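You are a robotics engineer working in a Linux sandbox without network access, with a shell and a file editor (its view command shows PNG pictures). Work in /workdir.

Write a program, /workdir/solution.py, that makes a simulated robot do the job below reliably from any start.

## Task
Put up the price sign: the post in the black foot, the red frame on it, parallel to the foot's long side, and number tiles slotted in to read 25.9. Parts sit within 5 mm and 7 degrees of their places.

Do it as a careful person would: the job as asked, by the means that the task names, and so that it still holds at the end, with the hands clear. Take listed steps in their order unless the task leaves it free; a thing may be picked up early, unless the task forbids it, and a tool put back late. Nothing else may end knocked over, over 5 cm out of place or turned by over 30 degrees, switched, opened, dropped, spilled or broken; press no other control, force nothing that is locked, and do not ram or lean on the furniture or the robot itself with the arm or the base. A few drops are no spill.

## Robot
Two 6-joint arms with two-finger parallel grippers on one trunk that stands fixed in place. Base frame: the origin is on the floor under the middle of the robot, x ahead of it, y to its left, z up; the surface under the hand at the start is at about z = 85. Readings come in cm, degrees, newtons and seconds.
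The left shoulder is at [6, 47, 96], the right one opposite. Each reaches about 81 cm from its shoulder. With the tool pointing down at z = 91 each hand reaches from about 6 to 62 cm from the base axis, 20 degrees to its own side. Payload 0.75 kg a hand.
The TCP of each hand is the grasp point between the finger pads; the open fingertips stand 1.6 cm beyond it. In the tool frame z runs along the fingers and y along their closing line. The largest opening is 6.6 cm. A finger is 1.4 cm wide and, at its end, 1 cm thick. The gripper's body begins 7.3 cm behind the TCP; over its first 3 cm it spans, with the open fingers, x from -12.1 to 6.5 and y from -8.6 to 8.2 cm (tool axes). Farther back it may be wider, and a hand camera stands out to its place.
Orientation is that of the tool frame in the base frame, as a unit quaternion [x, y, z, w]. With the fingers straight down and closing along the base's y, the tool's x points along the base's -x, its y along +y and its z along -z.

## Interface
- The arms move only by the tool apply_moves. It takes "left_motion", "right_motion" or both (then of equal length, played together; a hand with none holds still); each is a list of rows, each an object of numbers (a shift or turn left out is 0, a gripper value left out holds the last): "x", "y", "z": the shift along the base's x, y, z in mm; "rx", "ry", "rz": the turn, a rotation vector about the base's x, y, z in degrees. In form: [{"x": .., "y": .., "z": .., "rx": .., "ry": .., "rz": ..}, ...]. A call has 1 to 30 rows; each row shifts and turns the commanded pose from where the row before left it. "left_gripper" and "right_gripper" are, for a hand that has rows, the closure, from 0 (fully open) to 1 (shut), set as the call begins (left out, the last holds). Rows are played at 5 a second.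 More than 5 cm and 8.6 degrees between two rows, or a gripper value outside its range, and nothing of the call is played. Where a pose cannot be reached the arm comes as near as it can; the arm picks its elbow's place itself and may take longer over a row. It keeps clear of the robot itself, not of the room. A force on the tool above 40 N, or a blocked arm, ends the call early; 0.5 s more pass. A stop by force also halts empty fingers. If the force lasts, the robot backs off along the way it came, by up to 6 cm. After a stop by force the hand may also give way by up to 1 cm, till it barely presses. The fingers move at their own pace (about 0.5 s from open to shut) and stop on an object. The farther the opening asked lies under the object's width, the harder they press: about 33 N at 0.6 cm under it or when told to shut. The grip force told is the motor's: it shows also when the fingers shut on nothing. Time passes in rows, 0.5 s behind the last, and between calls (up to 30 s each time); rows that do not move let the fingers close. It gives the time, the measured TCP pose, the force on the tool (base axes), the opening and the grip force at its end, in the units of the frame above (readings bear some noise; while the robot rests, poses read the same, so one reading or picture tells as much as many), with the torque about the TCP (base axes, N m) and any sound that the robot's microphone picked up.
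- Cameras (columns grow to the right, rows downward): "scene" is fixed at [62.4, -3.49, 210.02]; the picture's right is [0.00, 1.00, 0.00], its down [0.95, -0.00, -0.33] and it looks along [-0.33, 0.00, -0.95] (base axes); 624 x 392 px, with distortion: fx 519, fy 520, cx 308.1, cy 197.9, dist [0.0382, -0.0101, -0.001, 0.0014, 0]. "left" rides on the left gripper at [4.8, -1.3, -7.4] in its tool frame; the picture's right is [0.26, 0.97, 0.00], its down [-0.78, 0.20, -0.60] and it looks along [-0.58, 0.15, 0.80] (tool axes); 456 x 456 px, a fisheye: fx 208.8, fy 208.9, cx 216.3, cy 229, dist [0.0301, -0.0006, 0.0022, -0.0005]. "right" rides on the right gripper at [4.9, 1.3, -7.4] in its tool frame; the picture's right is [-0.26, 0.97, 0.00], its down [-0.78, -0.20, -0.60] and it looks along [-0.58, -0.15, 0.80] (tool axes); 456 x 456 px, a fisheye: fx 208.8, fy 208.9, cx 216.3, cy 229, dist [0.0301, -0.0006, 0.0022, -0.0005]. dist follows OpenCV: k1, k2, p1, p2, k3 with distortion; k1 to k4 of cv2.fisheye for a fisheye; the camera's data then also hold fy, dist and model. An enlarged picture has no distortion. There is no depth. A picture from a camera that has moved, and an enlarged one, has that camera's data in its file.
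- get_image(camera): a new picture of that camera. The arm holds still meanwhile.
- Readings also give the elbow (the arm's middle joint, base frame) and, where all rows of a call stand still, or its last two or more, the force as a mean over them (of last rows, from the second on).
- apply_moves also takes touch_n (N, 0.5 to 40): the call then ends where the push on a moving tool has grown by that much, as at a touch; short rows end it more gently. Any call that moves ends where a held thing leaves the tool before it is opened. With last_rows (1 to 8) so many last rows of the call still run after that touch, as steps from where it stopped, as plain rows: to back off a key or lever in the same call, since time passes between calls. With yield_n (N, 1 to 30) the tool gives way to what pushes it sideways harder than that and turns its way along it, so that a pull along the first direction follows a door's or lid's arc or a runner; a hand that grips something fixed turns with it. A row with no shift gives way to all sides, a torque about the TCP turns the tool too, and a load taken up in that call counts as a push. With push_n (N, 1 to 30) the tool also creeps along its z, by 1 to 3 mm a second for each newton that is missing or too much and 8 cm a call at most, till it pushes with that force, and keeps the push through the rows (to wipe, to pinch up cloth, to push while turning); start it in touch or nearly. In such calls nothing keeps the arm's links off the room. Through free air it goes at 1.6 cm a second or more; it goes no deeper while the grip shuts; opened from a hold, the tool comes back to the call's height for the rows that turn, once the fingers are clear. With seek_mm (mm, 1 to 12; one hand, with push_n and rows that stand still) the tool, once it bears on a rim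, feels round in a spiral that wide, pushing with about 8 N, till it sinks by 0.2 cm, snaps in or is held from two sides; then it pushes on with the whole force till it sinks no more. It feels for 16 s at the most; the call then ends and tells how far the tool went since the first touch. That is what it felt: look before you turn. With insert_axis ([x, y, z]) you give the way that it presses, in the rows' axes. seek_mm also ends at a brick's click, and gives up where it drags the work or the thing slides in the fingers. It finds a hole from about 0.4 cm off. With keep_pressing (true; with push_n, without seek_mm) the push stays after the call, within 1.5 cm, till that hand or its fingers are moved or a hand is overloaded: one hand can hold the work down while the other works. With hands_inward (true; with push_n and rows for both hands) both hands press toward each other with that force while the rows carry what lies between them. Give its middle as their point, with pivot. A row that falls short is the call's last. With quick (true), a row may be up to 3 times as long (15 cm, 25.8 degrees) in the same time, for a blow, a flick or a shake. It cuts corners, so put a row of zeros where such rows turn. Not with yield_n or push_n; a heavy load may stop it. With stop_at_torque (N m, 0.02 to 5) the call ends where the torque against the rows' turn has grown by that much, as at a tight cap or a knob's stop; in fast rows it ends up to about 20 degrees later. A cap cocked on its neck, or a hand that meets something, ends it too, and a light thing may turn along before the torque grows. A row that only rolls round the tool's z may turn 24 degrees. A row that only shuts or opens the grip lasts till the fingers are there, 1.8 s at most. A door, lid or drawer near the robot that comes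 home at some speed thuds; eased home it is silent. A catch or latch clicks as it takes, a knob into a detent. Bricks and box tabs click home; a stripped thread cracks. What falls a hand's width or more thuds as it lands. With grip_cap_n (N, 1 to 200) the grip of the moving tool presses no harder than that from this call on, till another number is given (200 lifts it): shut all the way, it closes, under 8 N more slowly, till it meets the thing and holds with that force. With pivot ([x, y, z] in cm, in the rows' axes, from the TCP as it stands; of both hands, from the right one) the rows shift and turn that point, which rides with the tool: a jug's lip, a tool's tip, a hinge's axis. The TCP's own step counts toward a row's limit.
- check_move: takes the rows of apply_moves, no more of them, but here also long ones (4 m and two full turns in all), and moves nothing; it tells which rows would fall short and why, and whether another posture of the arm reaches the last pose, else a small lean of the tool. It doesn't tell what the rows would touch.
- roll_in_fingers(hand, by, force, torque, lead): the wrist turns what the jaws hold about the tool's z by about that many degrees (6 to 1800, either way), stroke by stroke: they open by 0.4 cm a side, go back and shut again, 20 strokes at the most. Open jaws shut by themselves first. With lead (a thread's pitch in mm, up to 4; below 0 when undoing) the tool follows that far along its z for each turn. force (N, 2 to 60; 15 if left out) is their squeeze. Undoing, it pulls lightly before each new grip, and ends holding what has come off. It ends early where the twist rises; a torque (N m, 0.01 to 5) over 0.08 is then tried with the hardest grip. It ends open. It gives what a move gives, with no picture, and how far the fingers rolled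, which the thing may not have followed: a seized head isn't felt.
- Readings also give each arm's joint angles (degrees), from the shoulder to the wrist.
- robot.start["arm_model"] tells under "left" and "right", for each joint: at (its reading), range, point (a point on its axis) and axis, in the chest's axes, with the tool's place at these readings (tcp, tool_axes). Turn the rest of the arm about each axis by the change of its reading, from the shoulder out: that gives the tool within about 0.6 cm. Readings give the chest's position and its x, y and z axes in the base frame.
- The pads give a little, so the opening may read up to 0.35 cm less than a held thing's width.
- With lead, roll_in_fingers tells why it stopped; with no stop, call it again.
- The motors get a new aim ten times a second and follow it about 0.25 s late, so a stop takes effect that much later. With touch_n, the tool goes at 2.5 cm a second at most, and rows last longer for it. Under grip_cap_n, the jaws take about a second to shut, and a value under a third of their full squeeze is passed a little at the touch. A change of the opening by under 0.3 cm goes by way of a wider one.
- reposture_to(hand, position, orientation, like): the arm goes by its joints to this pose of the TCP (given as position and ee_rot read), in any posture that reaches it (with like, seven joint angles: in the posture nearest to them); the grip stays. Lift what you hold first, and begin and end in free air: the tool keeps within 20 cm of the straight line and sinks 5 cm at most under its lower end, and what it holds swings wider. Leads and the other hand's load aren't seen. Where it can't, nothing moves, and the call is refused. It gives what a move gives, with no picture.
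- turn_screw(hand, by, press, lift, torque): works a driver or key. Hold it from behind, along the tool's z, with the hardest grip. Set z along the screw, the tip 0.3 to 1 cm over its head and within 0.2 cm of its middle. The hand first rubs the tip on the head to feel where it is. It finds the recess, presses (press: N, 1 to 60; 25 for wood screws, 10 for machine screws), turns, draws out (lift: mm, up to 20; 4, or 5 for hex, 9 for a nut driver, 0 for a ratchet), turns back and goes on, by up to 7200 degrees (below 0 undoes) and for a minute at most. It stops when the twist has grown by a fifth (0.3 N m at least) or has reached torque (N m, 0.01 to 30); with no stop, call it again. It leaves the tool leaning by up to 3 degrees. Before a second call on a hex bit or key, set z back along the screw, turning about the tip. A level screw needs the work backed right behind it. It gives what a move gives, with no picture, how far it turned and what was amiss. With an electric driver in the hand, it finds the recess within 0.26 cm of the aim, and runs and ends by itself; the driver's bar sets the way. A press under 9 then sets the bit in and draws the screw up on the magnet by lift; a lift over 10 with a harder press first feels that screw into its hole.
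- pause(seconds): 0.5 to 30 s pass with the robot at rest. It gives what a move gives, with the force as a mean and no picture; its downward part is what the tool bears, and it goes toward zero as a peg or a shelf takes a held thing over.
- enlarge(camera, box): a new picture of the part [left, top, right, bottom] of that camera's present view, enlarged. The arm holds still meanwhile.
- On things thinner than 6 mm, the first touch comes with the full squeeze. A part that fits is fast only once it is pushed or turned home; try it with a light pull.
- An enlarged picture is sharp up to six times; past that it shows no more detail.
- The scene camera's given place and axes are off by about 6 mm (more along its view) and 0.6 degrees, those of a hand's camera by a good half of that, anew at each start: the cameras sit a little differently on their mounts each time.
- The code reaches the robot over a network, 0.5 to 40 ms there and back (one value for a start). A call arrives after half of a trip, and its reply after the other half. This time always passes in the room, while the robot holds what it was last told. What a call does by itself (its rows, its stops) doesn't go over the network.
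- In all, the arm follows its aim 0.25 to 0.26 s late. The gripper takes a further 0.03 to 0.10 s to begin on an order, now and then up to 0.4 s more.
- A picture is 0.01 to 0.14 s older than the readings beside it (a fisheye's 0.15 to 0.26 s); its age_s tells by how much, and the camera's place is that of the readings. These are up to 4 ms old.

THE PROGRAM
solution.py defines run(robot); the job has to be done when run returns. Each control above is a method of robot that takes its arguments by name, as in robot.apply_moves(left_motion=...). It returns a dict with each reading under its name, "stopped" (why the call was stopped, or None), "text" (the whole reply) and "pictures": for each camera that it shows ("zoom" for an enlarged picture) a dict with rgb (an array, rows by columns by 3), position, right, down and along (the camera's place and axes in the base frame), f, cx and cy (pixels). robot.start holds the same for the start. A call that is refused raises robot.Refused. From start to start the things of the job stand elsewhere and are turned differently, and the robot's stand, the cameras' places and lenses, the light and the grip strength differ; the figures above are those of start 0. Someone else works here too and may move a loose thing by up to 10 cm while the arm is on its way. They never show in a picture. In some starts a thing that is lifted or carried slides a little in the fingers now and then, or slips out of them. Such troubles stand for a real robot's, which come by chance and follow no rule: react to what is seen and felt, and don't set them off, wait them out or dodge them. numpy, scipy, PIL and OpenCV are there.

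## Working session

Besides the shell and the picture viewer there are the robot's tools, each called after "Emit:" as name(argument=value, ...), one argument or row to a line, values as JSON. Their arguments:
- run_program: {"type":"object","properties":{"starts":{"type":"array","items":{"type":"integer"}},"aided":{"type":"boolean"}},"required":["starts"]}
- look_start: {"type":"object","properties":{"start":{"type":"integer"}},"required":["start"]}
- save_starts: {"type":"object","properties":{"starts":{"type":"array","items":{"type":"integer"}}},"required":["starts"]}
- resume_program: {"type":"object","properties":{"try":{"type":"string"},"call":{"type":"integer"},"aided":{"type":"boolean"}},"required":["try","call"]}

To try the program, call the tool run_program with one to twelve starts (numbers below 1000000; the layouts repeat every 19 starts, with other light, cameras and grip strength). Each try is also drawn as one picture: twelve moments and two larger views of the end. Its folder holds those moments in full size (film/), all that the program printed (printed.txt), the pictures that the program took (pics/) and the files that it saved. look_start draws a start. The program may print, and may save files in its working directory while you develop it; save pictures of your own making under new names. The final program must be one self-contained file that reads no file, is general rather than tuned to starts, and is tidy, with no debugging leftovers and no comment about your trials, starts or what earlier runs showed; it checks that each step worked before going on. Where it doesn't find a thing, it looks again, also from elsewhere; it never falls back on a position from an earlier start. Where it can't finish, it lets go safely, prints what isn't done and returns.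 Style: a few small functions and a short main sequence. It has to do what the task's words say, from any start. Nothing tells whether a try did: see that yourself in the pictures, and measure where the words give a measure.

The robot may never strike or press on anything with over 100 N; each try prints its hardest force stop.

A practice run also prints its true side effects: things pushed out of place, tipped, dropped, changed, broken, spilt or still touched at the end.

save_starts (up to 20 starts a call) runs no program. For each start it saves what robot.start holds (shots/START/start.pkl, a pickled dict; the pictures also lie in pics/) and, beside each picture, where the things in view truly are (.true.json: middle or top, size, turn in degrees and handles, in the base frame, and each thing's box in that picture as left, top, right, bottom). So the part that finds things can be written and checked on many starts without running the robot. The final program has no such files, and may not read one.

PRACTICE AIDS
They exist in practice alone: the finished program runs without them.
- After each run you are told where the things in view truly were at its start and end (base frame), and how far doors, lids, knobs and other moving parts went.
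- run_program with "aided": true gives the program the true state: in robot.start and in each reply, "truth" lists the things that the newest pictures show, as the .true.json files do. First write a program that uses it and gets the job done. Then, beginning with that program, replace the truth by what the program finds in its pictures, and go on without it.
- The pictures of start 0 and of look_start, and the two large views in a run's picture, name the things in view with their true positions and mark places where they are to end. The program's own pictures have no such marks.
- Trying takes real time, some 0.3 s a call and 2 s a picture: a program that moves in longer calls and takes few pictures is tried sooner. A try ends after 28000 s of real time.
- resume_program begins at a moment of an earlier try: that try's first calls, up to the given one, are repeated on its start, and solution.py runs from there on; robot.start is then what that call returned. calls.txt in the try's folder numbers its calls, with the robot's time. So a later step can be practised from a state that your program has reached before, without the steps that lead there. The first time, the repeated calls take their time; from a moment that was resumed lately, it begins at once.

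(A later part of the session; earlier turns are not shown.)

```bash
cd /workdir && cat src/e_find.py src/f_bench.py
```

```text
# ---------------------------------------------------------------- finding parts on the bench

CELL = 0.4
AREA = np.stack(np.meshgrid(np.arange(10, 80, CELL), np.arange(-60, 55, CELL), indexing="ij"), -1)


def from_above(picture, height):
    """The logarithmic colours of the AREA's cells, for things of that height."""
    pixels = picture.pixels(np.c_[AREA.reshape(-1, 2), np.full(AREA[..., 0].size, BENCH + height)])
    return picture.shades(pixels.reshape(AREA.shape))


def bare_patch(picture, corners):
    """The least and the greatest x and y between which the bench is bare round the parts' corners."""
    low, high, shades = corners[:, :2].min(axis=0), corners[:, :2].max(axis=0), from_above(picture, 0)
    warmth, light, among = shades[..., 0] - shades[..., 2], shades.sum(axis=2), (AREA > low) & (AREA < high)
    bright = among.all(axis=2) & (light > np.median(light[among.all(axis=2)]))
    covered = np.abs(warmth - np.median(warmth[bright])) > 0.13
    for axis, places in enumerate((AREA[:, 0, 0], AREA[0, :, 1])):
        blocked = places[np.average(covered, axis=1 - axis, weights=among[..., 1 - axis]) > 0.25]
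        low[axis] = max(blocked[blocked < low[axis] - 1.5], default=low[axis])
        high[axis] = min(blocked[blocked > high[axis] + 3 * axis], default=high[axis])
    return low, high


def likeness(shades, colour):
    """How much logarithmic colours look red, yellow, grey or black beside those of the bench, 0 to 1."""
    light = shades.sum(axis=-1)
    red, green, blue = np.moveaxis(shades - np.median(shades[light > np.median(light)], axis=0), -1, 0)
    if np.allclose(colour, RED):
        return np.clip((red - green - 0.2) / 0.4, 0, 1)
    if np.allclose(colour, YELLOW):
        return np.clip((2.5 * green - 1.5 * red - blue) / 0.6, 0, 1)
    if np.allclose(colour, PLAIN):
        return np.clip((blue - red) / 0.3, 0, 1)
    return np.clip((blue - 2 * red - 0.3) / 0.6, 0, 1) * (red - green < 0.2)


def without(picture, bodies):
    """The picture with the bodies painted out in the colour round them."""
    mask = np.zeros(picture.rgb.shape[:2], np.uint8)
    for body in bodies:
        cv2.fillConvexPoly(mask, cv2.convexHull(picture.pixels(corners_of([body], 0.8)).astype(np.int32)), 1)
    return Picture({**picture.data, "rgb": cv2.inpaint(picture.rgb, mask, 3, cv2.INPAINT_TELEA)}, picture.camera)


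def likely_pose(picture, root, bodies, rest):
    """The best place on the bench for root in that resting pose, by its colour and those of the bodies on it."""
    layers = []
    for shape, middle in {FOOT: 1.0, FRAME: 3.5, TILE: 5.0, POST: 1.6}.items():
        corners = np.array([apply(rest @ inverse(root.world) @ body.world, shape.corners)
                            for body in bodies if body.shape is shape])
        if len(corners) and (shape is not POST or root.shape is POST):
            height = min(corners[..., 2].min() + middle, corners[..., 2].max())
            layer = likeness(from_above(picture, height), shape.colour)
            layers.append((cv2.GaussianBlur(layer, (0, 0), 0.8), corners))
    yaws = np.arange(0, 360, 4)
    scores = np.zeros((len(yaws), *AREA.shape[:2]))
    for score, yaw in zip(scores, yaws):
        for layer, corners in layers:
            inside = np.zeros((81, 81), np.uint8)
            for outline in np.rint(apply(turn(z=yaw), corners)[..., 1::-1] / CELL + 40).astype(np.int32):
                cv2.fillConvexPoly(inside, cv2.convexHull(outline), 1)
            ring = (cv2.distanceTransform(1 - inside, cv2.DIST_L2, 3) < 2 / CELL) & (inside == 0)
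            score += cv2.filter2D(layer, -1, inside / inside.sum() - ring / ring.sum())
    turned, row, column = np.unravel_index(scores.argmax(), scores.shape)
    return shift(*AREA[row, column], BENCH) @ turn(z=yaws[turned]) @ rest


PRICE = "259"
DIGITS = {"2": "00 3c 7e 66 66 66 0e 0c 1c 38 30 70 7e 7e",  # rows of eight dots
          "5": "00 7e 7e 60 60 7e 6e 06 06 66 66 7e 7e 3c",
          "9": "00 3c 7e 66 66 66 76 7e 36 06 66 76 7e 3c"}


def front_patch(picture, body, x, y, z, size):
    """The logarithmic colours on a rectangle of a body's front, as seen from the front."""
    xs, zs = np.meshgrid(np.linspace(*x, size[0]), np.linspace(*z[::-1], size[1]))
    pixels = picture.pixels(apply(body.world, np.c_[xs.ravel(), np.full(xs.size, y), zs.ravel()]))
    return picture.shades(pixels.reshape(*xs.shape, 2))


def resemblance(picture, tile, digit):
    """How well the front of a tile matches a digit, up to 1."""
    dots = np.unpackbits(np.frombuffer(bytes.fromhex(DIGITS[digit]), np.uint8)).reshape(-1, 8)
    pattern = cv2.resize(dots.astype(np.float32), (25, 42))
    ink = -front_patch(picture, tile, (-1.5, 1.5), -0.2, (1.8, 6.5), (31, 48))[..., :2].mean(axis=2)
    return cv2.matchTemplate(ink, pattern, cv2.TM_CCOEFF_NORMED).max()


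def shows_yen(picture, frame):
    """Whether the yellow currency sign is seen at one of the frame's ends."""
    red, green, blue = np.moveaxis(front_patch(picture, frame, (-8.4, 8.4), 0, (3.4, 7.2), (120, 28)), -1, 0)
    yellow = (green - blue > 0.45) & (red - green < 0.45)
    return max(yellow[:, :20].mean(), yellow[:, -20:].mean()) > 0.08


# ---------------------------------------------------------------- what is known of the bench, and looking at it

SLIP = [0.6, 0.015, 0.6, 0.6, 4, 0.5]  # how far a held part may have moved in the fingers
PLAY = {POST: [0, 0, 0, 1.1, 1.1, 0], FRAME: [0, 0, 0, 1, 1, 2.5]}  # how far a part may lean in its seat
STRAY = [0.7, 0.3, 0.7, 4, 4, 4]  # how far a fallen part may be from lying flat where it was seen
NOWHERE = Body("nowhere", pose=shift(z=-1e3))  # carries a part that is lost


class Bench:
    def __init__(self, robot):
        self.arms, self.scene = [Arm(robot, "left"), Arm(robot, "right")], Camera(robot, "scene")
        self.foot, self.frame, self.holder = Body("foot", FOOT), Body("frame", FRAME), Body("holder", HOLDER)
        self.post = Body("post", POST, self.holder, shift(*POST_POCKET, 0.6))
        self.tiles = [Body("tile", TILE, self.holder, shift(x, y, 0.6)) for x, y in POCKETS]
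        self.parts = [self.foot, self.frame, self.holder, self.post, *self.tiles]
        self.bodies = self.parts + self.arms[0].bodies + self.arms[1].bodies
        self.bare, self.digits, self.facing, self.errand, self.setbacks = None, [], 0, None, 0
        self.scene.home, self.random = self.scene.pose, np.random.default_rng(0)

    def on(self, *bases):
        return [part for part in self.parts if part.rides_on(bases)]

    def in_place(self, part):
        return part.root is self.foot and part.home is not None

    def loose(self, base):
        """The play of the parts on a base; the post stands upright till it bears the frame."""
        if lies(base):
            return {base: STRAY}
        return {part: PLAY[part.shape] for part in (self.post, self.frame) if self.post.root is self.frame.root is base}

    def whims(self, size):
        """Random extra costs, so that after a setback other ways are tried."""
        return self.random.uniform(0, 0.1 * self.setbacks, size)

    def other(self, arm):
        return self.arms[arm is self.arms[0]]


def calibrate(arm):
    """Find how the hand's camera sits, by the open fingers before two backgrounds."""
    camera = arm.camera
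    pictures = [camera.first, camera.whole(), camera.zoom(around(apply(arm.hand.world, [[0.3, -4, 0], [0.3, 4, 0]]), 1.8))]
    brightest = np.maximum(pictures[0].rgb, pictures[1].rgb)
    outlines = Picture({**camera.first.data, "rgb": np.maximum(brightest, 0.3 * np.percentile(brightest, 90))}, camera)
    best_fit([outlines], arm.fingers, {camera: [0.3, 0.3, 0.3, 0.35, 0.35, 0.35]}, arm.fingers)
    fit(pictures, arm.fingers, {camera: [0.1, 0.1, 0.1, 0.2, 0.2, 0.2]}, search=False)


def park(arm):
    goal = shift(25, arm.shoulder[1, 3], 115) @ tool(0, 0)
    if misfit(arm.hand.world, goal) > 4:
        arm.travel(goal)


def find(bench, whole, root):
    """Find a part that stands or lies on the bench, with what it carries, in the scene camera's pictures."""
    bodies, last, found = bench.on(root), root.pose, []
    rests = [LYING[root.shape]] if bench.bare and root.shape in LYING else []
    if root.shape in (TILE, POST):
        whole = without(whole, [part for part in bench.parts if part.shape in (TILE, POST) and part is not root])
    else:
        rests.append(np.eye(4))
    for rest in rests:
        root.pose = likely_pose(whole, root, bodies, rest)
        if bench.bare and (inverse(last) @ root.pose)[0, 0] < 0:
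            root.pose = turned_round(root)
        close = bench.scene.zoom(corners_of(bodies, 4.5))
        free = {root: STRAY if lies(root) else [1, 1, 0, 0, 0, 4], bench.scene: [0, 0, 1.5, 0, 0, 0]}
        best_fit([close], bodies, free, bench.parts)
        if lies(root):
            tell_sides(bench, close, root)
        for root.pose in [root.pose] if bench.bare else [root.pose, turned_round(root)]:
            found.append((agreement([close], [root], bench.parts), poses_of([root])))
    if keep_best(found) < 0.35:
        root.pose = last
        raise Trouble(f"the {root.name} is not found")


def tell_sides(bench, picture, part):
    """Tell which way round a lying part is, by the currency sign or by its digit."""
    front_up = part.shape is not FRAME or shows_yen(picture, part)
    if front_up != (part.pose[2, 1] < 0):
        part.pose = turned_round(part)
    if part.shape is TILE:
        found = []
        for part.pose in (part.pose, part.pose @ shift(z=6.6) @ turn(y=180)):
            found.append((resemblance(picture, part, PRICE[bench.digits.index(part)]), poses_of([part])))
        if keep_best(found) < 0.6:
            raise Trouble("the fallen tile does not show its digit")


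def turned_round(part):
    """The pose in which a part, or the holder's set of tiles, covers the same ground end for end."""
    return part.pose @ shift(x=3.8 * (part.shape is HOLDER)) @ turn(z=180)


def survey(bench):
    """With the arms aside, find everything that stands on the bench."""
    for arm in bench.arms:
        park(arm)
    whole = bench.scene.whole()
    for part in bench.parts:
        if part.parent is None:
            find(bench, whole, part)
    bench.bare = bench.bare or bare_patch(whole, corners_of(bench.parts))


def locate(bench, arm, base):
    """Correct the arm's hand by a whole picture of the base and what lies round it."""
    picture, free = arm.camera.whole(), {arm.hand: arm.doubt(), **bench.loose(base)}
    expected = poses_of(free)
    fit([picture], [part for part in bench.parts if part.root in bench.parts], free, bench.bodies)
    if best_fit([picture], bench.on(base), free, bench.bodies) < 0.5:
        restore(expected)
        raise Trouble(f"the {base.name} is not where it was")
    return picture


def look(bench, arm, base, focus):
    """Locate the hand, then refine it by a close picture of the focus, which is returned."""
    arm.rest()
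    pictures = [locate(bench, arm, base), arm.camera.zoom(focus)]
    fit(pictures, bench.on(base), {arm.hand: arm.doubt(), **bench.loose(base)}, bench.bodies, search=False)
    return pictures[-1]


def look_at_load(bench, arm, seat):
    """Find with both hands' cameras how the held part lies to its seat."""
    watcher, part, base = bench.other(arm), arm.held, bench.on(seat.root)
    arm.rest()
    pictures = [locate(bench, watcher, seat.root), arm.camera.whole()]
    hand, grip = {arm.hand: arm.doubt()}, {arm.grip: SLIP}
    expected, found = poses_of([arm.hand, arm.grip]), []
    for steps in ([(pictures, [*base, part, *arm.fingers], hand)],
                  [(pictures, [*base, *arm.fingers], hand), (pictures, [part], grip)],
                  [(pictures[1:], [part], grip), (pictures, [*base, part, *arm.fingers], hand)]):
        restore(expected)
        for step in steps:
            fit(*step, bench.bodies)
        fit(pictures, [*base, part], hand | grip, bench.bodies, search=False)
        found.append((min(agreement(pictures, bodies, bench.bodies) for bodies in (base, [part])), poses_of(expected)))
        if found[-1][0] > 0.75:
            break
    keep_best(found)
    focus = np.vstack([around(apply(seat.world, [0, 0, seat.depth]), 3.5), corners_of([part], 0.5)])
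    pictures += [watcher.camera.zoom(focus), arm.camera.zoom(focus)]
    free = hand | grip | {watcher.hand: watcher.doubt()} | bench.loose(seat.root)
    fit(pictures, [*base, part], free, bench.bodies, search=False)
    if agreement(pictures[2:3], [part], bench.bodies) < 0.85:
        best_fit(pictures, [part], grip, bench.bodies)
        fit(pictures, [*base, part], free, bench.bodies, search=False)
```

```bash
cd /workdir && cat src/g_plan.py src/h_job.py
```

```text
# ---------------------------------------------------------------- choosing grasps, viewpoints and the foot's place

def pinches(spots, tilts):
    """Hand poses, in a part's axes, whose pads meet at the spots (x, z, heading)."""
    return np.array([shift(x, 0, z) @ tool(heading, tilt) @ shift(-0.3, 0, -0.9)
                     for x, z, heading in spots for tilt in tilts])


def pinches_from_above(shape, spots):
    """Hand poses for a part that lies on either face, at spots (x, z, heading) in the axes of its resting pose."""
    poses = inverse(LYING[shape]) @ pinches(spots, range(-20, 55, 10))
    return np.vstack([poses, turn(z=180) @ poses])


SIDES = (0, 90, 180, 270)
EASY, TOO_HARD = 0.3, 1.3
WIDTHS = {FOOT: (2.7, 2.7, 0), POST: (1.6, 1.6, 0), FRAME: (0, 1.15, 3), TILE: (4, 0.4, 0)}  # gripped along x, y, z
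GRASPS = {FOOT: pinches([(0, 2.8, heading) for heading in SIDES], range(0, 50, 5)),
          POST: pinches([(0, 9.6, heading) for heading in SIDES], range(20, 65, 5)),
          FRAME: pinches([(x, 6.3, heading) for x in (-7.1, -1.1, 3.66, 8.2) for heading in (0, 180)], range(0, 75, 5)),
          TILE: pinches([(-0.6, 5.7, 0), (0.6, 5.7, 180)], range(10, 55, 5))}
RESCUES = {POST: pinches_from_above(POST, [(4, 0.9, 0), (4, 0.9, 180)]),
           FRAME: pinches_from_above(FRAME, [(x, 2.5, heading) for x in (-3.3, 3.3) for heading in (0, 180)]),
           TILE: pinches_from_above(TILE, [(2.4, 0.7, 0), (2.4, 0.7, 180)])}


def width_of(part, grasp):
    return np.abs(grasp[:3, 1]) @ WIDTHS[part.shape]


class Seat(Body):
    """Where a part belongs; it goes in by depth if it is lined up within slack."""

    def __init__(self, parent, pose, depth=0.0, slack=0.3):
        super().__init__("seat", None, parent, pose)
        self.depth, self.slack = depth, slack

    def above(self, height):
        return shift(z=height) @ self.world @ shift(z=self.depth)

    def take(self, part):
        part.parent, part.pose, part.home = self.parent, self.pose, self.pose if self.parent else None


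def seats_of(bench, part):
    """The seats that would do for a part: the post fits four ways round."""
    if part is bench.post:
        return [Seat(bench.foot, shift(z=1.2) @ turn(z=side), 2.6, 0.2) for side in SIDES]
    if part is bench.frame:
        return [Seat(bench.post, turn(z=bench.facing - yaw_of(bench.post.pose)) @ shift(z=8.65), 2.35, 0.1)]
    return [Seat(bench.frame, shift(SLOTS[bench.digits.index(part)], 0, 3), 4.7, 0.1)]


def next_part(bench):
    """The post, the frame, then the tiles from the far end, so that the hand need not reach over one."""
    def nearness(tile):
        arm = min(bench.arms, key=lambda arm: np.linalg.norm((arm.shoulder - bench.holder.world)[:3, 3]))
        return -np.linalg.norm((arm.shoulder - seats_of(bench, tile)[0].world)[:3, 3])

    order = [bench.post, bench.frame, *sorted(bench.digits, key=nearness)]
    return next((part for part in order if not bench.in_place(part)), None)


def hand_at(pose, opening):
    palm = Body("hand", PALM, pose=pose)
    return [palm] + [Body("finger", FINGER, palm, finger) for finger in finger_poses(opening)]


def fits(bench, part, pose, grasp):
    """Whether there is room for a hand that holds the part at that pose."""
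    palm, *fingers = hand_at(pose @ grasp, width_of(part, grasp) + 1.5)
    others = [other for other in bench.parts if not other.rides_on([part])]
    x, _, z = corners_of([palm]).T
    return ((z > BENCH + np.clip(7 + x - bench.bare[1][0], 2.5, 10)).all()
            and all(gap_between(palm, other) > 0.35 for other in [Body("part", part.shape, pose=pose), *others])
            and all(gap_between(finger, other) > 0.05 for finger in fingers for other in others))


def efforts(bench, part, grasps, seat):
    """For each arm and grasp, how hard it is to take the part up and to bring it to the seat."""
    stations = np.array([part.world, shift(z=4) @ part.world, seat.world, seat.above(2)])
    poses = stations[:, None] @ grasps
    downward = -poses[..., 2, 2]
    price = 0.003 * np.abs(np.degrees(np.arccos(downward[0].clip(-1, 1))) - 30) + 0.015 * np.abs(grasps[:, 0, 3])
    strains = np.array([arm.strain(poses.reshape(-1, 4, 4)).reshape(downward.shape).max(axis=0) for arm in bench.arms])
    return np.where(downward.min(axis=0) > -0.1, strains ** 4 + price, np.inf)


def choose_grasp(bench, part, seats, limit=1.2 * TOO_HARD):
    """The easiest way to bring a part to a seat with room for the hand: its effort, arm, grasp and seat."""
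    grasps = (RESCUES if lies(part) else GRASPS)[part.shape]
    if lies(part):
        grasps = grasps[grasps[:, 1, 2] * part.world[2, 1] < 0]
    table = np.array([efforts(bench, part, grasps, seat) for seat in seats])
    order = np.argsort(table + bench.whims(table.shape), axis=None)
    for seat, arm, grasp in zip(*np.unravel_index(order[table.flat[order] <= limit], table.shape)):
        if all(fits(bench, part, pose, grasps[grasp]) for pose in (part.world, seats[seat].world)):
            return table[seat, arm, grasp], bench.arms[arm], grasps[grasp], seats[seat]
    raise Trouble(f"no hand can bring the {part.name} to its place")


def between(start, end, share):
    """A pose on the way from one place on the bench to another."""
    return shift(*(share * (end - start)[:3, 3])) @ start @ turn(z=share * yaw_of(inverse(start) @ end))


def has_room(bench, part, place):
    """Whether the part can stand at the place; the foot, which is too heavy to lift, has to slide there."""
    way = [between(part.pose, place, share) for share in (0.25, 0.5, 0.75) if part is bench.foot] + [place]
    ghosts = [Body("ghost", part.shape, pose=pose) for pose in way]
    corners = corners_of(ghosts[-1:])[:, :2]
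    others = [other for other in (bench.holder, bench.foot, bench.frame) if other is not part]
    return ((corners > bench.bare[0] - 2) & (corners < bench.bare[1] - 1.5)).all() and all(
        gap_between(ghost, other) > (0.8 if part is bench.foot else 2.5) for ghost in ghosts for other in others)


def moves_of(part, start, distances, angles):
    """Moves of a part to places round start on the bench, each with a price, the cheapest first."""
    here, moves = shift(*start[:3, 3]), []
    for distance, angle in itertools.product(distances, sorted({*angles, *np.negative(angles)})):
        price = 0.45 + distance / 70 + abs(angle) / 600 + 0.5 * (part.shape is FOOT and (distance > 4 or abs(angle) > 26))
        for heading in range(0, 360, 30) if distance else [0]:
            place = here @ turn(z=heading) @ shift(x=distance) @ turn(z=angle - heading) @ inverse(here) @ start
            moves.append((price, [(part, place)]))
    return sorted(moves, key=lambda option: option[0])


def rehearse(bench, moves, limit, given=None):
    """The greatest effort in building the sign after some moves on the bench; the given part is taken to be no work.

    A fallen frame may go on the post the wrong way round for the tiles, at a price: it can be turned afterwards.
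    """
    before, worst, fallen = poses_of(bench.parts), EASY, lies(bench.frame)
    try:
        if given:
            given.pose = NOWHERE.pose
        for part, place in moves:
            if not has_room(bench, part, place):
                return np.inf
            effort, _, _, seat = choose_grasp(bench, part, [Seat(None, place)], limit)
            worst = max(worst, effort)
            seat.take(part)
        while part := next_part(bench):
            seats = seats_of(bench, part)
            effort, _, _, seat = (0, None, None, seats[0]) if part is given else choose_grasp(bench, part, seats, limit)
            worst = max(worst, effort)
            seat.take(part)
        return worst
    except Trouble:
        return max(worst, limit) + 1 if fallen and bench.in_place(bench.frame) else np.inf
    finally:
        restore(before)


def plan_sign(bench):
    """Choose the sign's facing, and the moves of frame and foot on the bench after which the arms reach best."""
    foot, frame = bench.foot, bench.frame
    foot_moves, frame_moves = [(0.0, [])], [(0.0, [])]
    if bench.post.root is not foot:
        foot_moves += moves_of(foot, foot.pose, (0, 4, 8, 12), (0, 13, 26, 45, 65, 85))
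    frame_moves += moves_of(frame, frame.root.pose, (0, 12) if frame.root is frame else (13, 19), range(0, 181, 30))
    least, best = 4.0, None
    for (price, foot_move), bench.facing in itertools.product(foot_moves, (0, 180)):
        bound = price + EASY < least and rehearse(bench, foot_move, min(least - price, TOO_HARD), given=frame)
        for extra, frame_move in frame_moves if bound else ():
            if price + extra + bound >= least:
                break
            cost = price + extra + rehearse(bench, frame_move + foot_move, min(least - price - extra, TOO_HARD))
            if cost < least:
                least, best = cost, (bench.facing, frame_move + foot_move)
    if best is None:
        raise Trouble("the arms cannot reach the sign")
    bench.facing, moves = best
    return moves


def go_and_see(bench, arms, point, headings, tilts):
    """Bring a hand to look at the point, about along one of the headings, clear of the parts and the other hand."""
    options = []
    for heading, aside, tilt, distance in itertools.product(headings, range(-60, 61, 10), tilts, (16, 21, 26)):
        pose = shift(*point) @ tool(heading + aside, tilt) @ shift(z=-distance)
        cost = (aside / 50) ** 2 + distance / 30 + 3 * bench.whims(None)
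        options += [(cost + max(arm.strain(pose), 0.5) ** 2, arm, pose) for arm in arms]
    for _, arm, pose in sorted(options, key=lambda option: option[0]):
        hand = hand_at(pose, FULL_OPENING)
        if (corners_of(hand)[:, 2].min() > BENCH + 12 and
                all(gap_between(a, b) > 4 for a in hand for b in bench.parts + bench.other(arm).bodies)):
            arm.set_opening(FULL_OPENING)
            arm.travel(pose)
            return arm
    raise Trouble("there is no place to look from")


# ---------------------------------------------------------------- the steps

TRIES = 6
NUDGES = 1.3 * np.array([(0, 0), (0, 1), (0, -1), (1, 0), (-1, 0)])


def get_bearings(bench):
    """Let each arm learn its camera's place and its own errors from a first look at the foot."""
    for arm in bench.arms:
        go_and_see(bench, [arm], bench.foot.world[:3, 3], [bearing((bench.foot.world - arm.shoulder)[:3, 3])], [30])
        calibrate(arm)
        look(bench, arm, bench.foot, corners_of([bench.foot], 2))
        park(arm)


def read_tiles(bench):
    """Find the tiles that bear the price's digits; tiles that show none are taken to face the other way."""
    holder = bench.holder
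    try:
        arm = go_and_see(bench, bench.arms, apply(holder.world, [1.9, 0, 5]), [yaw_of(holder.world) + 90], [35])
        picture = look(bench, arm, holder, corners_of(bench.tiles, 1))
        scores = np.array([[resemblance(picture, tile, digit) for tile in bench.tiles] for digit in PRICE])
        if scores.max(axis=1).min() < 0.75 or len(set(scores.argmax(axis=1))) < len(PRICE):
            raise Trouble("the digits cannot be read")
    except Trouble:
        holder.pose = turned_round(holder) if bench.setbacks % 2 else holder.pose
        raise
    bench.digits = [bench.tiles[index] for index in scores.argmax(axis=1)]
    park(arm)


def find_front(bench):
    """Tell the frame's front, which bears the yellow currency sign, from its back."""
    frame = bench.frame
    yaw = yaw_of(frame.world)
    arm = go_and_see(bench, bench.arms, apply(frame.world, [0, 0, 4]), [yaw + 90, yaw - 90], [35, 45])
    for frame.pose in (frame.pose, turned_round(frame)):
        front_seen = apply(inverse(frame.world), arm.camera.world[:3, 3])[1] < 0
        with contextlib.suppress(Trouble):
            if shows_yen(look(bench, arm, frame, corners_of([frame], 1)), frame) == front_seen:
                return park(arm)
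    raise Trouble("the frame's front is not made out")


def take_hold(bench, arm, part, grasp):
    """Come down on a part, looking twice on the way, and grip it."""
    park(bench.other(arm))
    arm.width = width_of(part, grasp)
    arm.set_opening(arm.width + 2.2)
    focus = around((part.world @ grasp)[:3, 3] - [0, 0, 2], 4.5)
    arm.travel(shift(z=4) @ part.world @ grasp @ shift(z=-8))
    look(bench, arm, part.root, focus)
    arm.come_down(shift(z=3.5) @ part.world @ grasp, within=0.5)
    expected = arm.hand.pose
    look(bench, arm, part.root, focus)
    if misfit(arm.hand.pose, expected) > 0.6:
        arm.hand.pose = expected
        raise Trouble(f"the {part.root.name} has moved")
    arm.come_down(shift(z=0.8 * lies(part)) @ part.world @ grasp, rise=3)
    if lies(part):
        arm.sink((arm.hand.world - part.world @ grasp)[2, 3])
    arm.set_opening(0)
    if abs(arm.opening - arm.width + 0.1) > 0.25:
        arm.set_opening(arm.width + 2.2)
        raise Trouble(f"the fingers missed the {part.name}")
    offset = to_vector(inverse(arm.hand.world) @ part.world @ grasp)
    arm.grip.pose = arm.grip.home = from_vector(offset * [1, 0, 1, 0, 1, 0])
    arm.held, part.parent, part.pose, part.home = part, arm.grip, inverse(grasp), None


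def release(arm, seat):
    """Let go of the held part on its seat and draw the fingers off it."""
    part, arm.held = arm.held, None
    arm.set_opening(arm.width + (1.5 if seat.parent else 3))
    seat.take(part)
    if abs(arm.hand.world[2, 1]) > 0.5:
        arm.follow([arm.hand.world @ shift(z=-0.5 * step) for step in range(1, 8)])
    arm.lift(3.5)


def hand_for(arm, pose):
    """The pose of the hand that brings what it holds to the given pose."""
    return pose @ inverse(arm.held.world) @ arm.hand.world


def press_home(arm, seat):
    """Lower the held part till something stops it; tell how far above the seat it is."""
    return arm.sink((arm.held.world - seat.world)[2, 3])


def line_up(bench, arm, seat):
    """Bring the held part close over its seat, till a look bears out where it is thought to be."""
    for _ in range(3):
        arm.come_down(hand_for(arm, seat.above(1.2)), rise=2, within=0.25)
        expected = inverse(seat.world) @ arm.held.world
        look_at_load(bench, arm, seat)
        if misfit(inverse(seat.world) @ arm.held.world, expected) < 3 * seat.slack:
            break


def insert(bench, arm, seat):
    """Put the held part into its seat while the other hand's camera watches from the side."""
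    arm.travel(hand_for(arm, seat.above(3.5)))
    heading = bearing(arm.hand.world[:3, :3] @ [-0.3, 0, 1])
    go_and_see(bench, [bench.other(arm)], seat.above(1)[:3, 3], [heading + 90, heading - 90], [50, 60, 40])
    look_at_load(bench, arm, seat)
    for nudge in NUDGES:
        line_up(bench, arm, seat)
        arm.come_down(hand_for(arm, seat.above(0.45) @ shift(*nudge * seat.slack)), rise=2, within=seat.slack)
        if press_home(arm, seat) < 0.4 * seat.depth:
            return release(arm, seat)
        arm.lift((seat.above(2) - arm.held.world)[2, 3])
    raise Trouble(f"the {arm.held.name} does not go in")


def set_down(arm, seat):
    """Lower the held part onto its seat by feel alone."""
    arm.travel(hand_for(arm, seat.above(3)))
    arm.come_down(hand_for(arm, seat.above(1)), within=0.3)
    press_home(arm, seat)
    release(arm, seat)


def drag(arm, seat):
    """Slide the held part over the bench, bearing some of its weight; a second pull makes up for the arm's give."""
    lead = arm.aims - arm.joints
    try:
        for count, height in ((24, 0.4), (6, 0.0)):
            arm.follow([hand_for(arm, shift(z=height) @ between(arm.held.world, seat.world, share))
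                        for share in np.linspace(0, 1, count)])
        arm.play([arm.joints + lead])
    finally:
        release(arm, seat)


def is_seated(bench, arm, part):
    """Whether the arm's camera shows the part on its seat; if it is not all the way home, it is left where it is seen."""
    try:
        picture = look(bench, arm, part.root, corners_of([part], 1.5))
    except Trouble:
        return False
    share = best_fit([picture], [part], {part: [0.1, 0.1, 1.5, 1, 0.5, 1]}, bench.bodies, tries=3)
    if (part.pose - part.home)[2, 3] < 0.45:
        part.pose = part.home
    return share > 0.5


def deliver(bench, arm, seat):
    """Bring the held part to the seat, and see that it is there."""
    part = arm.held
    if part is bench.foot:
        return drag(arm, seat)
    if seat.parent is None:
        return set_down(arm, seat)
    insert(bench, arm, seat)
    if not (is_seated(bench, bench.other(arm), part) and part.pose is part.home):
        part.parent = NOWHERE
        raise Trouble(f"the {part.name} is not seen in its place")


def transfer(bench, part, seats):
    """Take a part up and bring it to one of the seats."""
    _, arm, grasp, seat = choose_grasp(bench, part, seats)
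    bench.errand = seats, Seat(part.parent, part.pose, 1.8 * bool(part.parent), 0.15)
    take_hold(bench, arm, part, grasp)
    if part is not bench.foot:
        arm.lift(7.5)
    deliver(bench, arm, seat)


def arrange(bench):
    """Move frame and foot on the bench till the arms can build the sign."""
    for _ in range(4):
        moves = plan_sign(bench)
        if not moves:
            return
        for part, place in moves:
            transfer(bench, part, [Seat(None, place)])
            survey(bench)


def add_part(bench):
    """Put the next part into the sign, once the parts stand so that the arms can finish it."""
    for tile in filter(lies, bench.digits):
        pocket = shift(*POCKETS[bench.tiles.index(tile)], 0.6)
        transfer(bench, tile, [Seat(bench.holder, pocket @ turn(z=side), 1.8, 0.15) for side in (0, 180)])
    if bench.on(bench.frame) == [bench.frame] and rehearse(bench, [], 1.2 * TOO_HARD) == np.inf:
        bench.frame.home = None
    if not bench.in_place(bench.frame):
        arrange(bench)
    if part := next_part(bench):
        transfer(bench, part, seats_of(bench, part))


def track_down(bench, part):
    """Find a lost part: where it was going, where it came from, or anywhere on the bench."""
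    seats, source = bench.errand
    try:
        for seat in (seats[0], source):
            if seat.parent:
                seat.take(part)
                yaw = yaw_of(seat.world)
                arm = go_and_see(bench, bench.arms, seat.above(1)[:3, 3], [yaw + 90, yaw - 90], [50, 40])
                seated = is_seated(bench, arm, part)
                park(arm)
                if seated:
                    part.home = part.home if part.pose is part.home else None
                    return
        part.parent, part.pose, part.home = None, source.world, None
        find(bench, bench.scene.whole(), part)
    except Trouble:
        part.parent = NOWHERE
        raise


def recover(bench):
    """After a setback: see how things stand, and free the hands, onward if the grasp still suits, else back."""
    for arm in bench.arms:
        arm.rest()
        if arm.held and arm.opening < arm.width - 0.25:
            arm.held.parent, arm.held = NOWHERE, None
        if not arm.held:
            arm.set_opening(max(arm.opening, 2))
    survey(bench)
    for part in bench.on(NOWHERE):
        track_down(bench, part)
    for arm in bench.arms:
        if arm.held:
            seats, source = bench.errand
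            grasp = inverse(arm.held.world) @ arm.hand.world
            seats = [seat for seat in seats if bench.setbacks % 3 and seat.parent
                     and arm.strain(seat.above(2) @ grasp) < 1.1 and fits(bench, arm.held, seat.world, grasp)]
            deliver(bench, arm, min(seats, key=lambda seat: arm.strain(seat.world @ grasp), default=source))


def persist(bench, step):
    """Take a step; if it does not work, recover and take it again."""
    for bench.setbacks in range(TRIES):
        try:
            if bench.setbacks:
                recover(bench)
            return step(bench)
        except Trouble as trouble:
            print("Setback:", trouble)
    raise Trouble("too many setbacks")


def withdraw(bench):
    """Put back what a hand still holds, bring both hands aside, and say what is not done."""
    for arm in bench.arms:
        with contextlib.suppress(Trouble):
            if arm.held:
                set_down(arm, bench.errand[1])
        with contextlib.suppress(Trouble):
            if arm.held:
                press_home(arm, bench.errand[1])
                release(arm, bench.errand[1])
            park(arm)
    placed = [bench.in_place(part) for part in (bench.post, bench.frame, *bench.digits)]
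    for name, done in itertools.zip_longest(["post", "frame", *(f"tile {digit}" for digit in PRICE)], placed):
        if not done:
            print(f"Not done: the {name} is not in its place")


def run(robot):
    bench = Bench(robot)
    try:
        for step in (survey, get_bearings, find_front, read_tiles):
            persist(bench, step)
        while next_part(bench):
            persist(bench, add_part)
    except (Trouble, robot.Refused) as trouble:
        print("Giving up:", trouble)
    finally:
        withdraw(bench)
```

```bash
cd /workdir && cat hooks.py summ.py replay.py
```

```text
# ======== development hooks
import pickle, io, time as _time
RESUME = None
DROP = 'frame'
np.set_printoptions(precision=2, suppress=True, linewidth=200, floatmode='fixed')
_log = open('log.txt', 'w')
_state = dict(n=0, truth={}, calls=0, t=0, reply=None, pics=0, replies=[], robot=None)
_SHAPES = dict(NOWHERE=NOWHERE, FOOT=FOOT, POST=POST, FRAME=FRAME, TILE=TILE, HOLDER=HOLDER, FINGER=FINGER, PALM=PALM, Body=Body, Seat=Seat, Camera=Camera, Arm=Arm, Bench=Bench, Picture=Picture)
def _p(*a): print(f"[{_state['calls']} {_state['t']:.0f}s]", *a, file=_log, flush=True)
def _dumps(obj):
    class P(pickle.Pickler):
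        def persistent_id(s, o):
            if isinstance(o, _Robot): return 'robot'
            if isinstance(o, np.ndarray) and o.ndim == 3 and o.shape[0] > 100: return ('rgb', o.shape)
            return next((k for k, v in _SHAPES.items() if v is o), None)
    f = io.BytesIO(); P(f).dump(obj); return f.getvalue()
def _loads(data, robot):
    class U(pickle.Unpickler):
        def persistent_load(s, k): return robot if k == 'robot' else np.zeros(k[1], np.uint8) if k[0] == 'rgb' else _SHAPES[k]
    return U(io.BytesIO(data)).load()
_USUAL = ('left joints allow', 'right joints allow', 't:', 'left_', 'right_', 'chest', 'It is shown', 'Picture', 'picture')
class _Robot:
    def __init__(s, r): s.r = r; s.start = r.start; s.Refused = r.Refused
    def __getattr__(s, name):
        def call(**k):
            reply = getattr(s.r, name)(**k); _state['calls'] += 1; _state['t'] = reply.get('t', _state['t'])
            if 'left_force' in reply: _state['reply'] = reply
            for t in reply.get('truth') or []: _state['truth'][t['name']] = t
            pic = name in ('get_image', 'enlarge'); _state['pics'] += pic
            _state['replies'].append(({k: v for k, v in reply.items() if k not in ('pictures', 'text', 'truth')}, _state['pics'] if pic else None))
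            odd = [l for l in reply.get('text', '').split('\n') if l.strip() and not l.startswith(_USUAL)]
            if reply.get('stopped') or (odd and not pic and _state.setdefault('odd', {}).setdefault(odd[0][:12], []).__len__() < 3):
                _p('TEXT', reply.get('stopped'), [l[:200] for l in odd]); odd and _state.setdefault('odd', {}).setdefault(odd[0][:12], []).append(1)
            return reply
        return call
_NAMES = {'foot': 'sign foot', 'post': 'sign post', 'frame': 'price frame', 'holder': 'tile holder'}
def _tname(bench, b):
    return _NAMES.get(b.name) or 'number %s tile' % ['eight', 'one', 'two', 'five', 'four', 'nine'][bench.tiles.index(b)]
def _true_rel(bench, a, b):
    T = _state['truth']; ta, tb = T.get(_tname(bench, a)), T.get(_tname(bench, b))
    if not ta or not tb: return ''
    mid = lambda x: apply(x.world, [0, 0, x.shape.corners[:, 2].max() / 2])
    d = (np.array(ta['centre']) - tb['centre']) - (mid(a) - mid(b))
    return f"true-est {d @ b.world[:3, :3]} yaw {wrap(ta['yaw'] - tb['yaw'] - yaw_of(a.world) + yaw_of(b.world) + 45) % 90 - 45:.0f} tilts {ta.get('tilt')} {tb.get('tilt')}"
_fit, _pics = fit, []
def fit(pictures, *a, **k):
    _pics[:] = pictures; return _fit(pictures, *a, **k)
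def _ag(bodies, bench): return '/'.join('%.0f' % (100 * agreement([p], bodies, bench.bodies)) for p in _pics)
def _watch(name, report):
    inner = globals()[name]
    def outer(*a):
        before, n = _dumps(a), len(_state['replies'])
        try: return inner(*a)
        finally:
            _state['n'] += 1
            pickle.dump((name, before, _state['replies'][n:], _dumps(a), dict(_state['truth'])), open('s%03d.pkl' % _state['n'], 'wb'))
            _p('s%03d' % _state['n'], *report(*a))
    globals()[name] = outer
_watch('look', lambda bench, arm, base, focus: ('look', arm.side, base.name, to_vector(arm.hand.pose), _ag(bench.on(base), bench)))
_watch('look_at_load', lambda bench, arm, seat: ('load', arm.held.name, 'off', to_vector(inverse(seat.world @ shift(z=seat.depth)) @ arm.held.world), 'grip', to_vector(arm.grip.pose), _ag(bench.on(seat.root), bench), _ag([arm.held], bench), _true_rel(bench, arm.held, seat.parent)))
_best = best_fit
def best_fit(*a, **k):
    _state['share'] = r = _best(*a, **k); return r
_seated = is_seated
def is_seated(bench, w, part):
    r = _seated(bench, w, part); _p('  seated', part.name, r, 'share %.2f' % _state['share'], 'height %.2f' % (part.pose - part.home)[2, 3], _true_rel(bench, part, part.root)); return r
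_watch('find', lambda bench, whole, root: ('find', root.name, apply(root.world, root.shape.corners.mean(axis=0)), 'x', root.world[:3, 0], 'z', root.world[:3, 2], _ag([root], bench), *[_state['truth'].get(_tname(bench, root), {}).get(k) for k in ('centre', 'yaw', 'tilt')]))
_deliver = deliver
def deliver(bench, arm, seat):
    part = arm.held
    _state.setdefault('spot', bench.frame.world if bench.frame.parent is None else bench.errand[1].world)
    if DROP and part.name in DROP and not _state.get('dropped' + part.name):
        _state['dropped' + part.name] = True
        rnd = np.random.default_rng(int(abs(arm.robot.start['left_position'][0]) * 1000 + abs(arm.robot.start['right_position'][1]) * 100))
        if part.name == 'frame':
            w = part.world; sign = rnd.choice([-1, 1]); mid = shift(z=4)
            arm.follow([hand_for(arm, shift(z=-3 * s) @ w @ mid @ turn(x=sign * 35 * s) @ inverse(mid)) for s in np.linspace(0, 1, 12)])
        elif 'free' in DROP:
            arm.travel(shift(*(_state['spot'] - part.world)[:2, 3] + [0, 0], 0) @ arm.hand.world)
            w = part.world; sign = rnd.choice([-1, 1]); mid = shift(z=4)
            arm.follow([hand_for(arm, shift(z=-3 * s) @ w @ mid @ turn(x=sign * 15 * s) @ inverse(mid)) for s in np.linspace(0, 1, 8)])
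        _p('DROP', part.name); arm.set_opening(4); arm.rest(); arm.set_opening(0)
        raise Trouble('dropped on purpose')
    return _deliver(bench, arm, seat)
_watch('calibrate', lambda arm: ('mount', arm.side, arm.camera.pose[:3, 3], ['%.2f' % agreement([p], arm.fingers) for p in _pics]))
_lift = Arm.lift
def _lifted(s, height, stride=0.5):
    _lift(s, height, stride)
    if height < 0 and s.held: _state.setdefault('steps', []).append((s.held.world, _state['reply'][s.side + '_force'][2]))
Arm.lift = _lifted
_press = press_home
def press_home(arm, seat):
    _state['steps'] = [(arm.held.world, _state['reply'][arm.side + '_force'][2])]
    try: return _press(arm, seat)
    finally: _p('  press', ' '.join('(%.2f %.2f %.2f|%.0f)' % (*(inverse(seat.world) @ w)[:3, 3], f) for w, f in _state['steps']))
_plan = plan_sign
def plan_sign(bench):
    t = _time.process_time(); moves = _plan(bench)
    _p('PLAN', bench.facing, [(p.name, (pl - p.world)[:2, 3].round().tolist(), round(wrap(yaw_of(pl) - yaw_of(p.world)))) for p, pl in moves], '%.0fs' % (_time.process_time() - t)); return moves
_see = go_and_see
def go_and_see(bench, arms, point, headings, tilts):
    arm = _see(bench, arms, point, headings, tilts); w = arm.hand.world
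    _p('  see', arm.side, 'aside %.0f tilt %.0f dist %.0f strain %.2f' % (min(abs(wrap(bearing(w[:3, 1]) - 90 - h)) for h in headings), np.degrees(np.arccos(-w[2, 2])), np.linalg.norm(w[:3, 3] - point), arm.strain(w)))
    return arm
_pick = take_hold
def take_hold(bench, arm, part, g):
    _p('GRASP', part.name, arm.side, 'x %.1f' % apply(g, [0.3, 0, 0.9])[0], 'heading %.0f tilt %.0f' % (bearing(g[:3, :3] @ [-0.3, 0, 1]), np.degrees(np.arccos(-g[2, 2]))), 'lies' * bool(lies(part)), 'strain %.2f' % arm.strain(part.world @ g))
    _pick(bench, arm, part, g); _p('  held', arm.opening, to_vector(arm.grip.pose))
_transfer = transfer
def transfer(bench, *a):
    open('r%03d.pkl' % _state['calls'], 'wb').write(_dumps(bench)); return _transfer(bench, *a)
_down = Arm.come_down
def _come_down(s, goal, *a, **k):
    n = _state['calls']; _down(s, goal, *a, **k)
    if _state['calls'] - n > 4: _p('  down', s.side, 'calls', _state['calls'] - n, (s.hand.world - goal)[:3, 3], '%.2f' % misfit(s.hand.world, goal))
Arm.come_down = _come_down
_init = Trouble.__init__
def _trouble(s, text):
    _init(s, text)
    if 'no hand can' not in text: _p('TROUBLE', text)
Trouble.__init__ = _trouble
_run, _Bench = run, Bench
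def run(robot):
    global Bench
    robot = _Robot(robot)
    if RESUME: Bench = lambda robot: _loads(open(RESUME, 'rb').read(), robot)
    try: _run(robot)
    except Trouble as e: print('TROUBLE', e)
    _p('END cpu %.0f' % _time.process_time())
import sys,glob,re
for d in sorted(sum((glob.glob(f'/workdir/runs/{a}*') for a in sys.argv[1:]),[])):
    try: L=open(d+'/log.txt').read().split('\n')
    except FileNotFoundError: continue
    print(d.split('/')[-1], 'presses',sum('press' in l for l in L),'loads',sum(' load ' in l for l in L), L[-2])
    for l in L:
        low=[min(map(int,m.split('/'))) for m in re.findall(r' (\d+(?:/\d+)+)',l)]
        m=re.search(r'true-est \[(.*?)\]',l); err=max(abs(float(v)) for v in m.group(1).split()[:2]) if m else 0
        g=re.search(r'grip \[(.*?)\]',l); g=[abs(float(v)) for v in g.group(1).split()] if g else [0]*6
        if any(k in l for k in('TROUBLE','TEXT')) or ('PLAN' in l and '[]' not in l) or (low and min(low)<40) or err>0.2 or max(g[:3])>0.4 or max(g[3:])>2.5: print('   ',l[:210])
"""python replay.py RUN N [N...] : re-run saved looks with the present sources; overlay in tmp/a.jpg (after=as the run left it)"""
import sys,os,glob,json
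os.chdir('/workdir/tmp')
exec(''.join(open(f).read() for f in sorted(glob.glob('/workdir/src/[a-y]_*.py')))+open('/workdir/hooks.py').read())
os.chdir('/workdir'); _log=sys.stdout
def loadpic(path):
    d=json.load(open(path+'.json')); d['rgb']=cv2.imread(path+'.png')[...,::-1].copy(); return d
def overlay(pic,bodies,hiding=(),scale=1.4,gamma=0.7):
    im=(255*(pic.rgb[...,::-1]/255.)**gamma).astype(np.uint8)
    im=cv2.resize(im,None,fx=scale,fy=scale,interpolation=cv2.INTER_CUBIC)
    e=Edges(pic,list(bodies),hiding); found,st=nearest_peaks(e.evidence(0.6),np.zeros(len(e.owner)),3.0)
    for p,f,s in zip(e.start,found,st):
        cv2.circle(im,tuple(np.rint(((p+0.5)*scale-0.5)*16).astype(int)),15,(0,255,0) if abs(f)<2.5 and s>0.2 else (255,0,255),-1,cv2.LINE_AA,4)
    return im
class Fake(_Robot):
    def __init__(s,run,replies):
        s.files=sorted((f[:-4] for f in glob.glob(f'/workdir/runs/{run}/pics/*.png') if not os.path.basename(f).startswith('000_')),key=lambda f:int(os.path.basename(f).split('_')[0])); s.replies=list(replies); s.run=run; s.taken=[]
    def __getattr__(s,name):
        def call(**k):
            pic=name in('get_image','enlarge')
            if not s.replies: raise Trouble('no more recorded replies')
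            def ok(r):
                if (r[1] is not None)!=pic: return False
                if not pic: return True
                f=s.files[r[1]-1]
                if name=='get_image': return f.endswith(k['camera'])
                return f.endswith('zoom') and np.linalg.norm(np.subtract(json.load(open(f+'.json'))['position'],s.cams[k['camera']].world[:3,3]))<6
            r=next((r for r in s.replies if ok(r)),None)
            if r is None: raise Trouble('no more recorded replies')
            s.replies=[q for q in s.replies if q is not r]
            if not pic: return r[0]
            d=loadpic(s.files[r[1]-1]); s.taken.append(Picture(d,s.cams[k['camera']]))
            return {**r[0],'pictures':{'zoom' if name=='enlarge' else k['camera']:d}}
        return call
def load(run,n,after=False):
    run=os.path.basename(glob.glob(f'/workdir/runs/{run}*')[0])
    name,before,replies,aft,truth=pickle.load(open(f'/workdir/runs/{run}/s{int(n):03d}.pkl','rb'))
    robot=Fake(run,replies); args=_loads(aft if after else before,robot); _state['truth']=truth
    arms=args[0].arms if hasattr(args[0],'arms') else [args[0]]
    robot.cams={a.side:a.camera for a in arms}
    if hasattr(args[0],'arms'): robot.cams['scene']=args[0].scene
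    for k,c in robot.cams.items():
        f=f'/workdir/runs/{run}/pics/000_{k}.png'
        if os.path.exists(f): c.first.rgb=cv2.imread(f)[...,::-1].copy()
    return name,args,robot
def draw(robot,args,path='/workdir/tmp/a.jpg',pick=None,scale=1.4):
    bench=args[0]; bodies=(bench.parts+[f for a in bench.arms for f in a.fingers]) if hasattr(bench,'arms') else bench.fingers
    pics=robot.taken if pick is None else [robot.taken[i] for i in pick]
    ims=[overlay(p,bodies,bench.bodies,scale) for p in pics]
    h=max(i.shape[0] for i in ims); w=max(i.shape[1] for i in ims); ims=[np.pad(i,((0,h-i.shape[0]),(0,w-i.shape[1]),(0,0))) for i in ims]
    if len(ims)>1 and len(ims)%2: ims.append(0*ims[0])
    cv2.imwrite(path,np.vstack([np.hstack(ims[i:i+2]) for i in range(0,len(ims),2)]))
def replay(run,n):
    name,args,robot=load(run,n); _state['n']=int(n)-1; os.chdir('/workdir/tmp')
    try: globals()[name](*args)
    except Trouble as e: pass
    os.chdir('/workdir'); return robot,args
if __name__=='__main__':
    for n in sys.argv[2:]: robot,args=replay(sys.argv[1],n)
    draw(robot,args)
```

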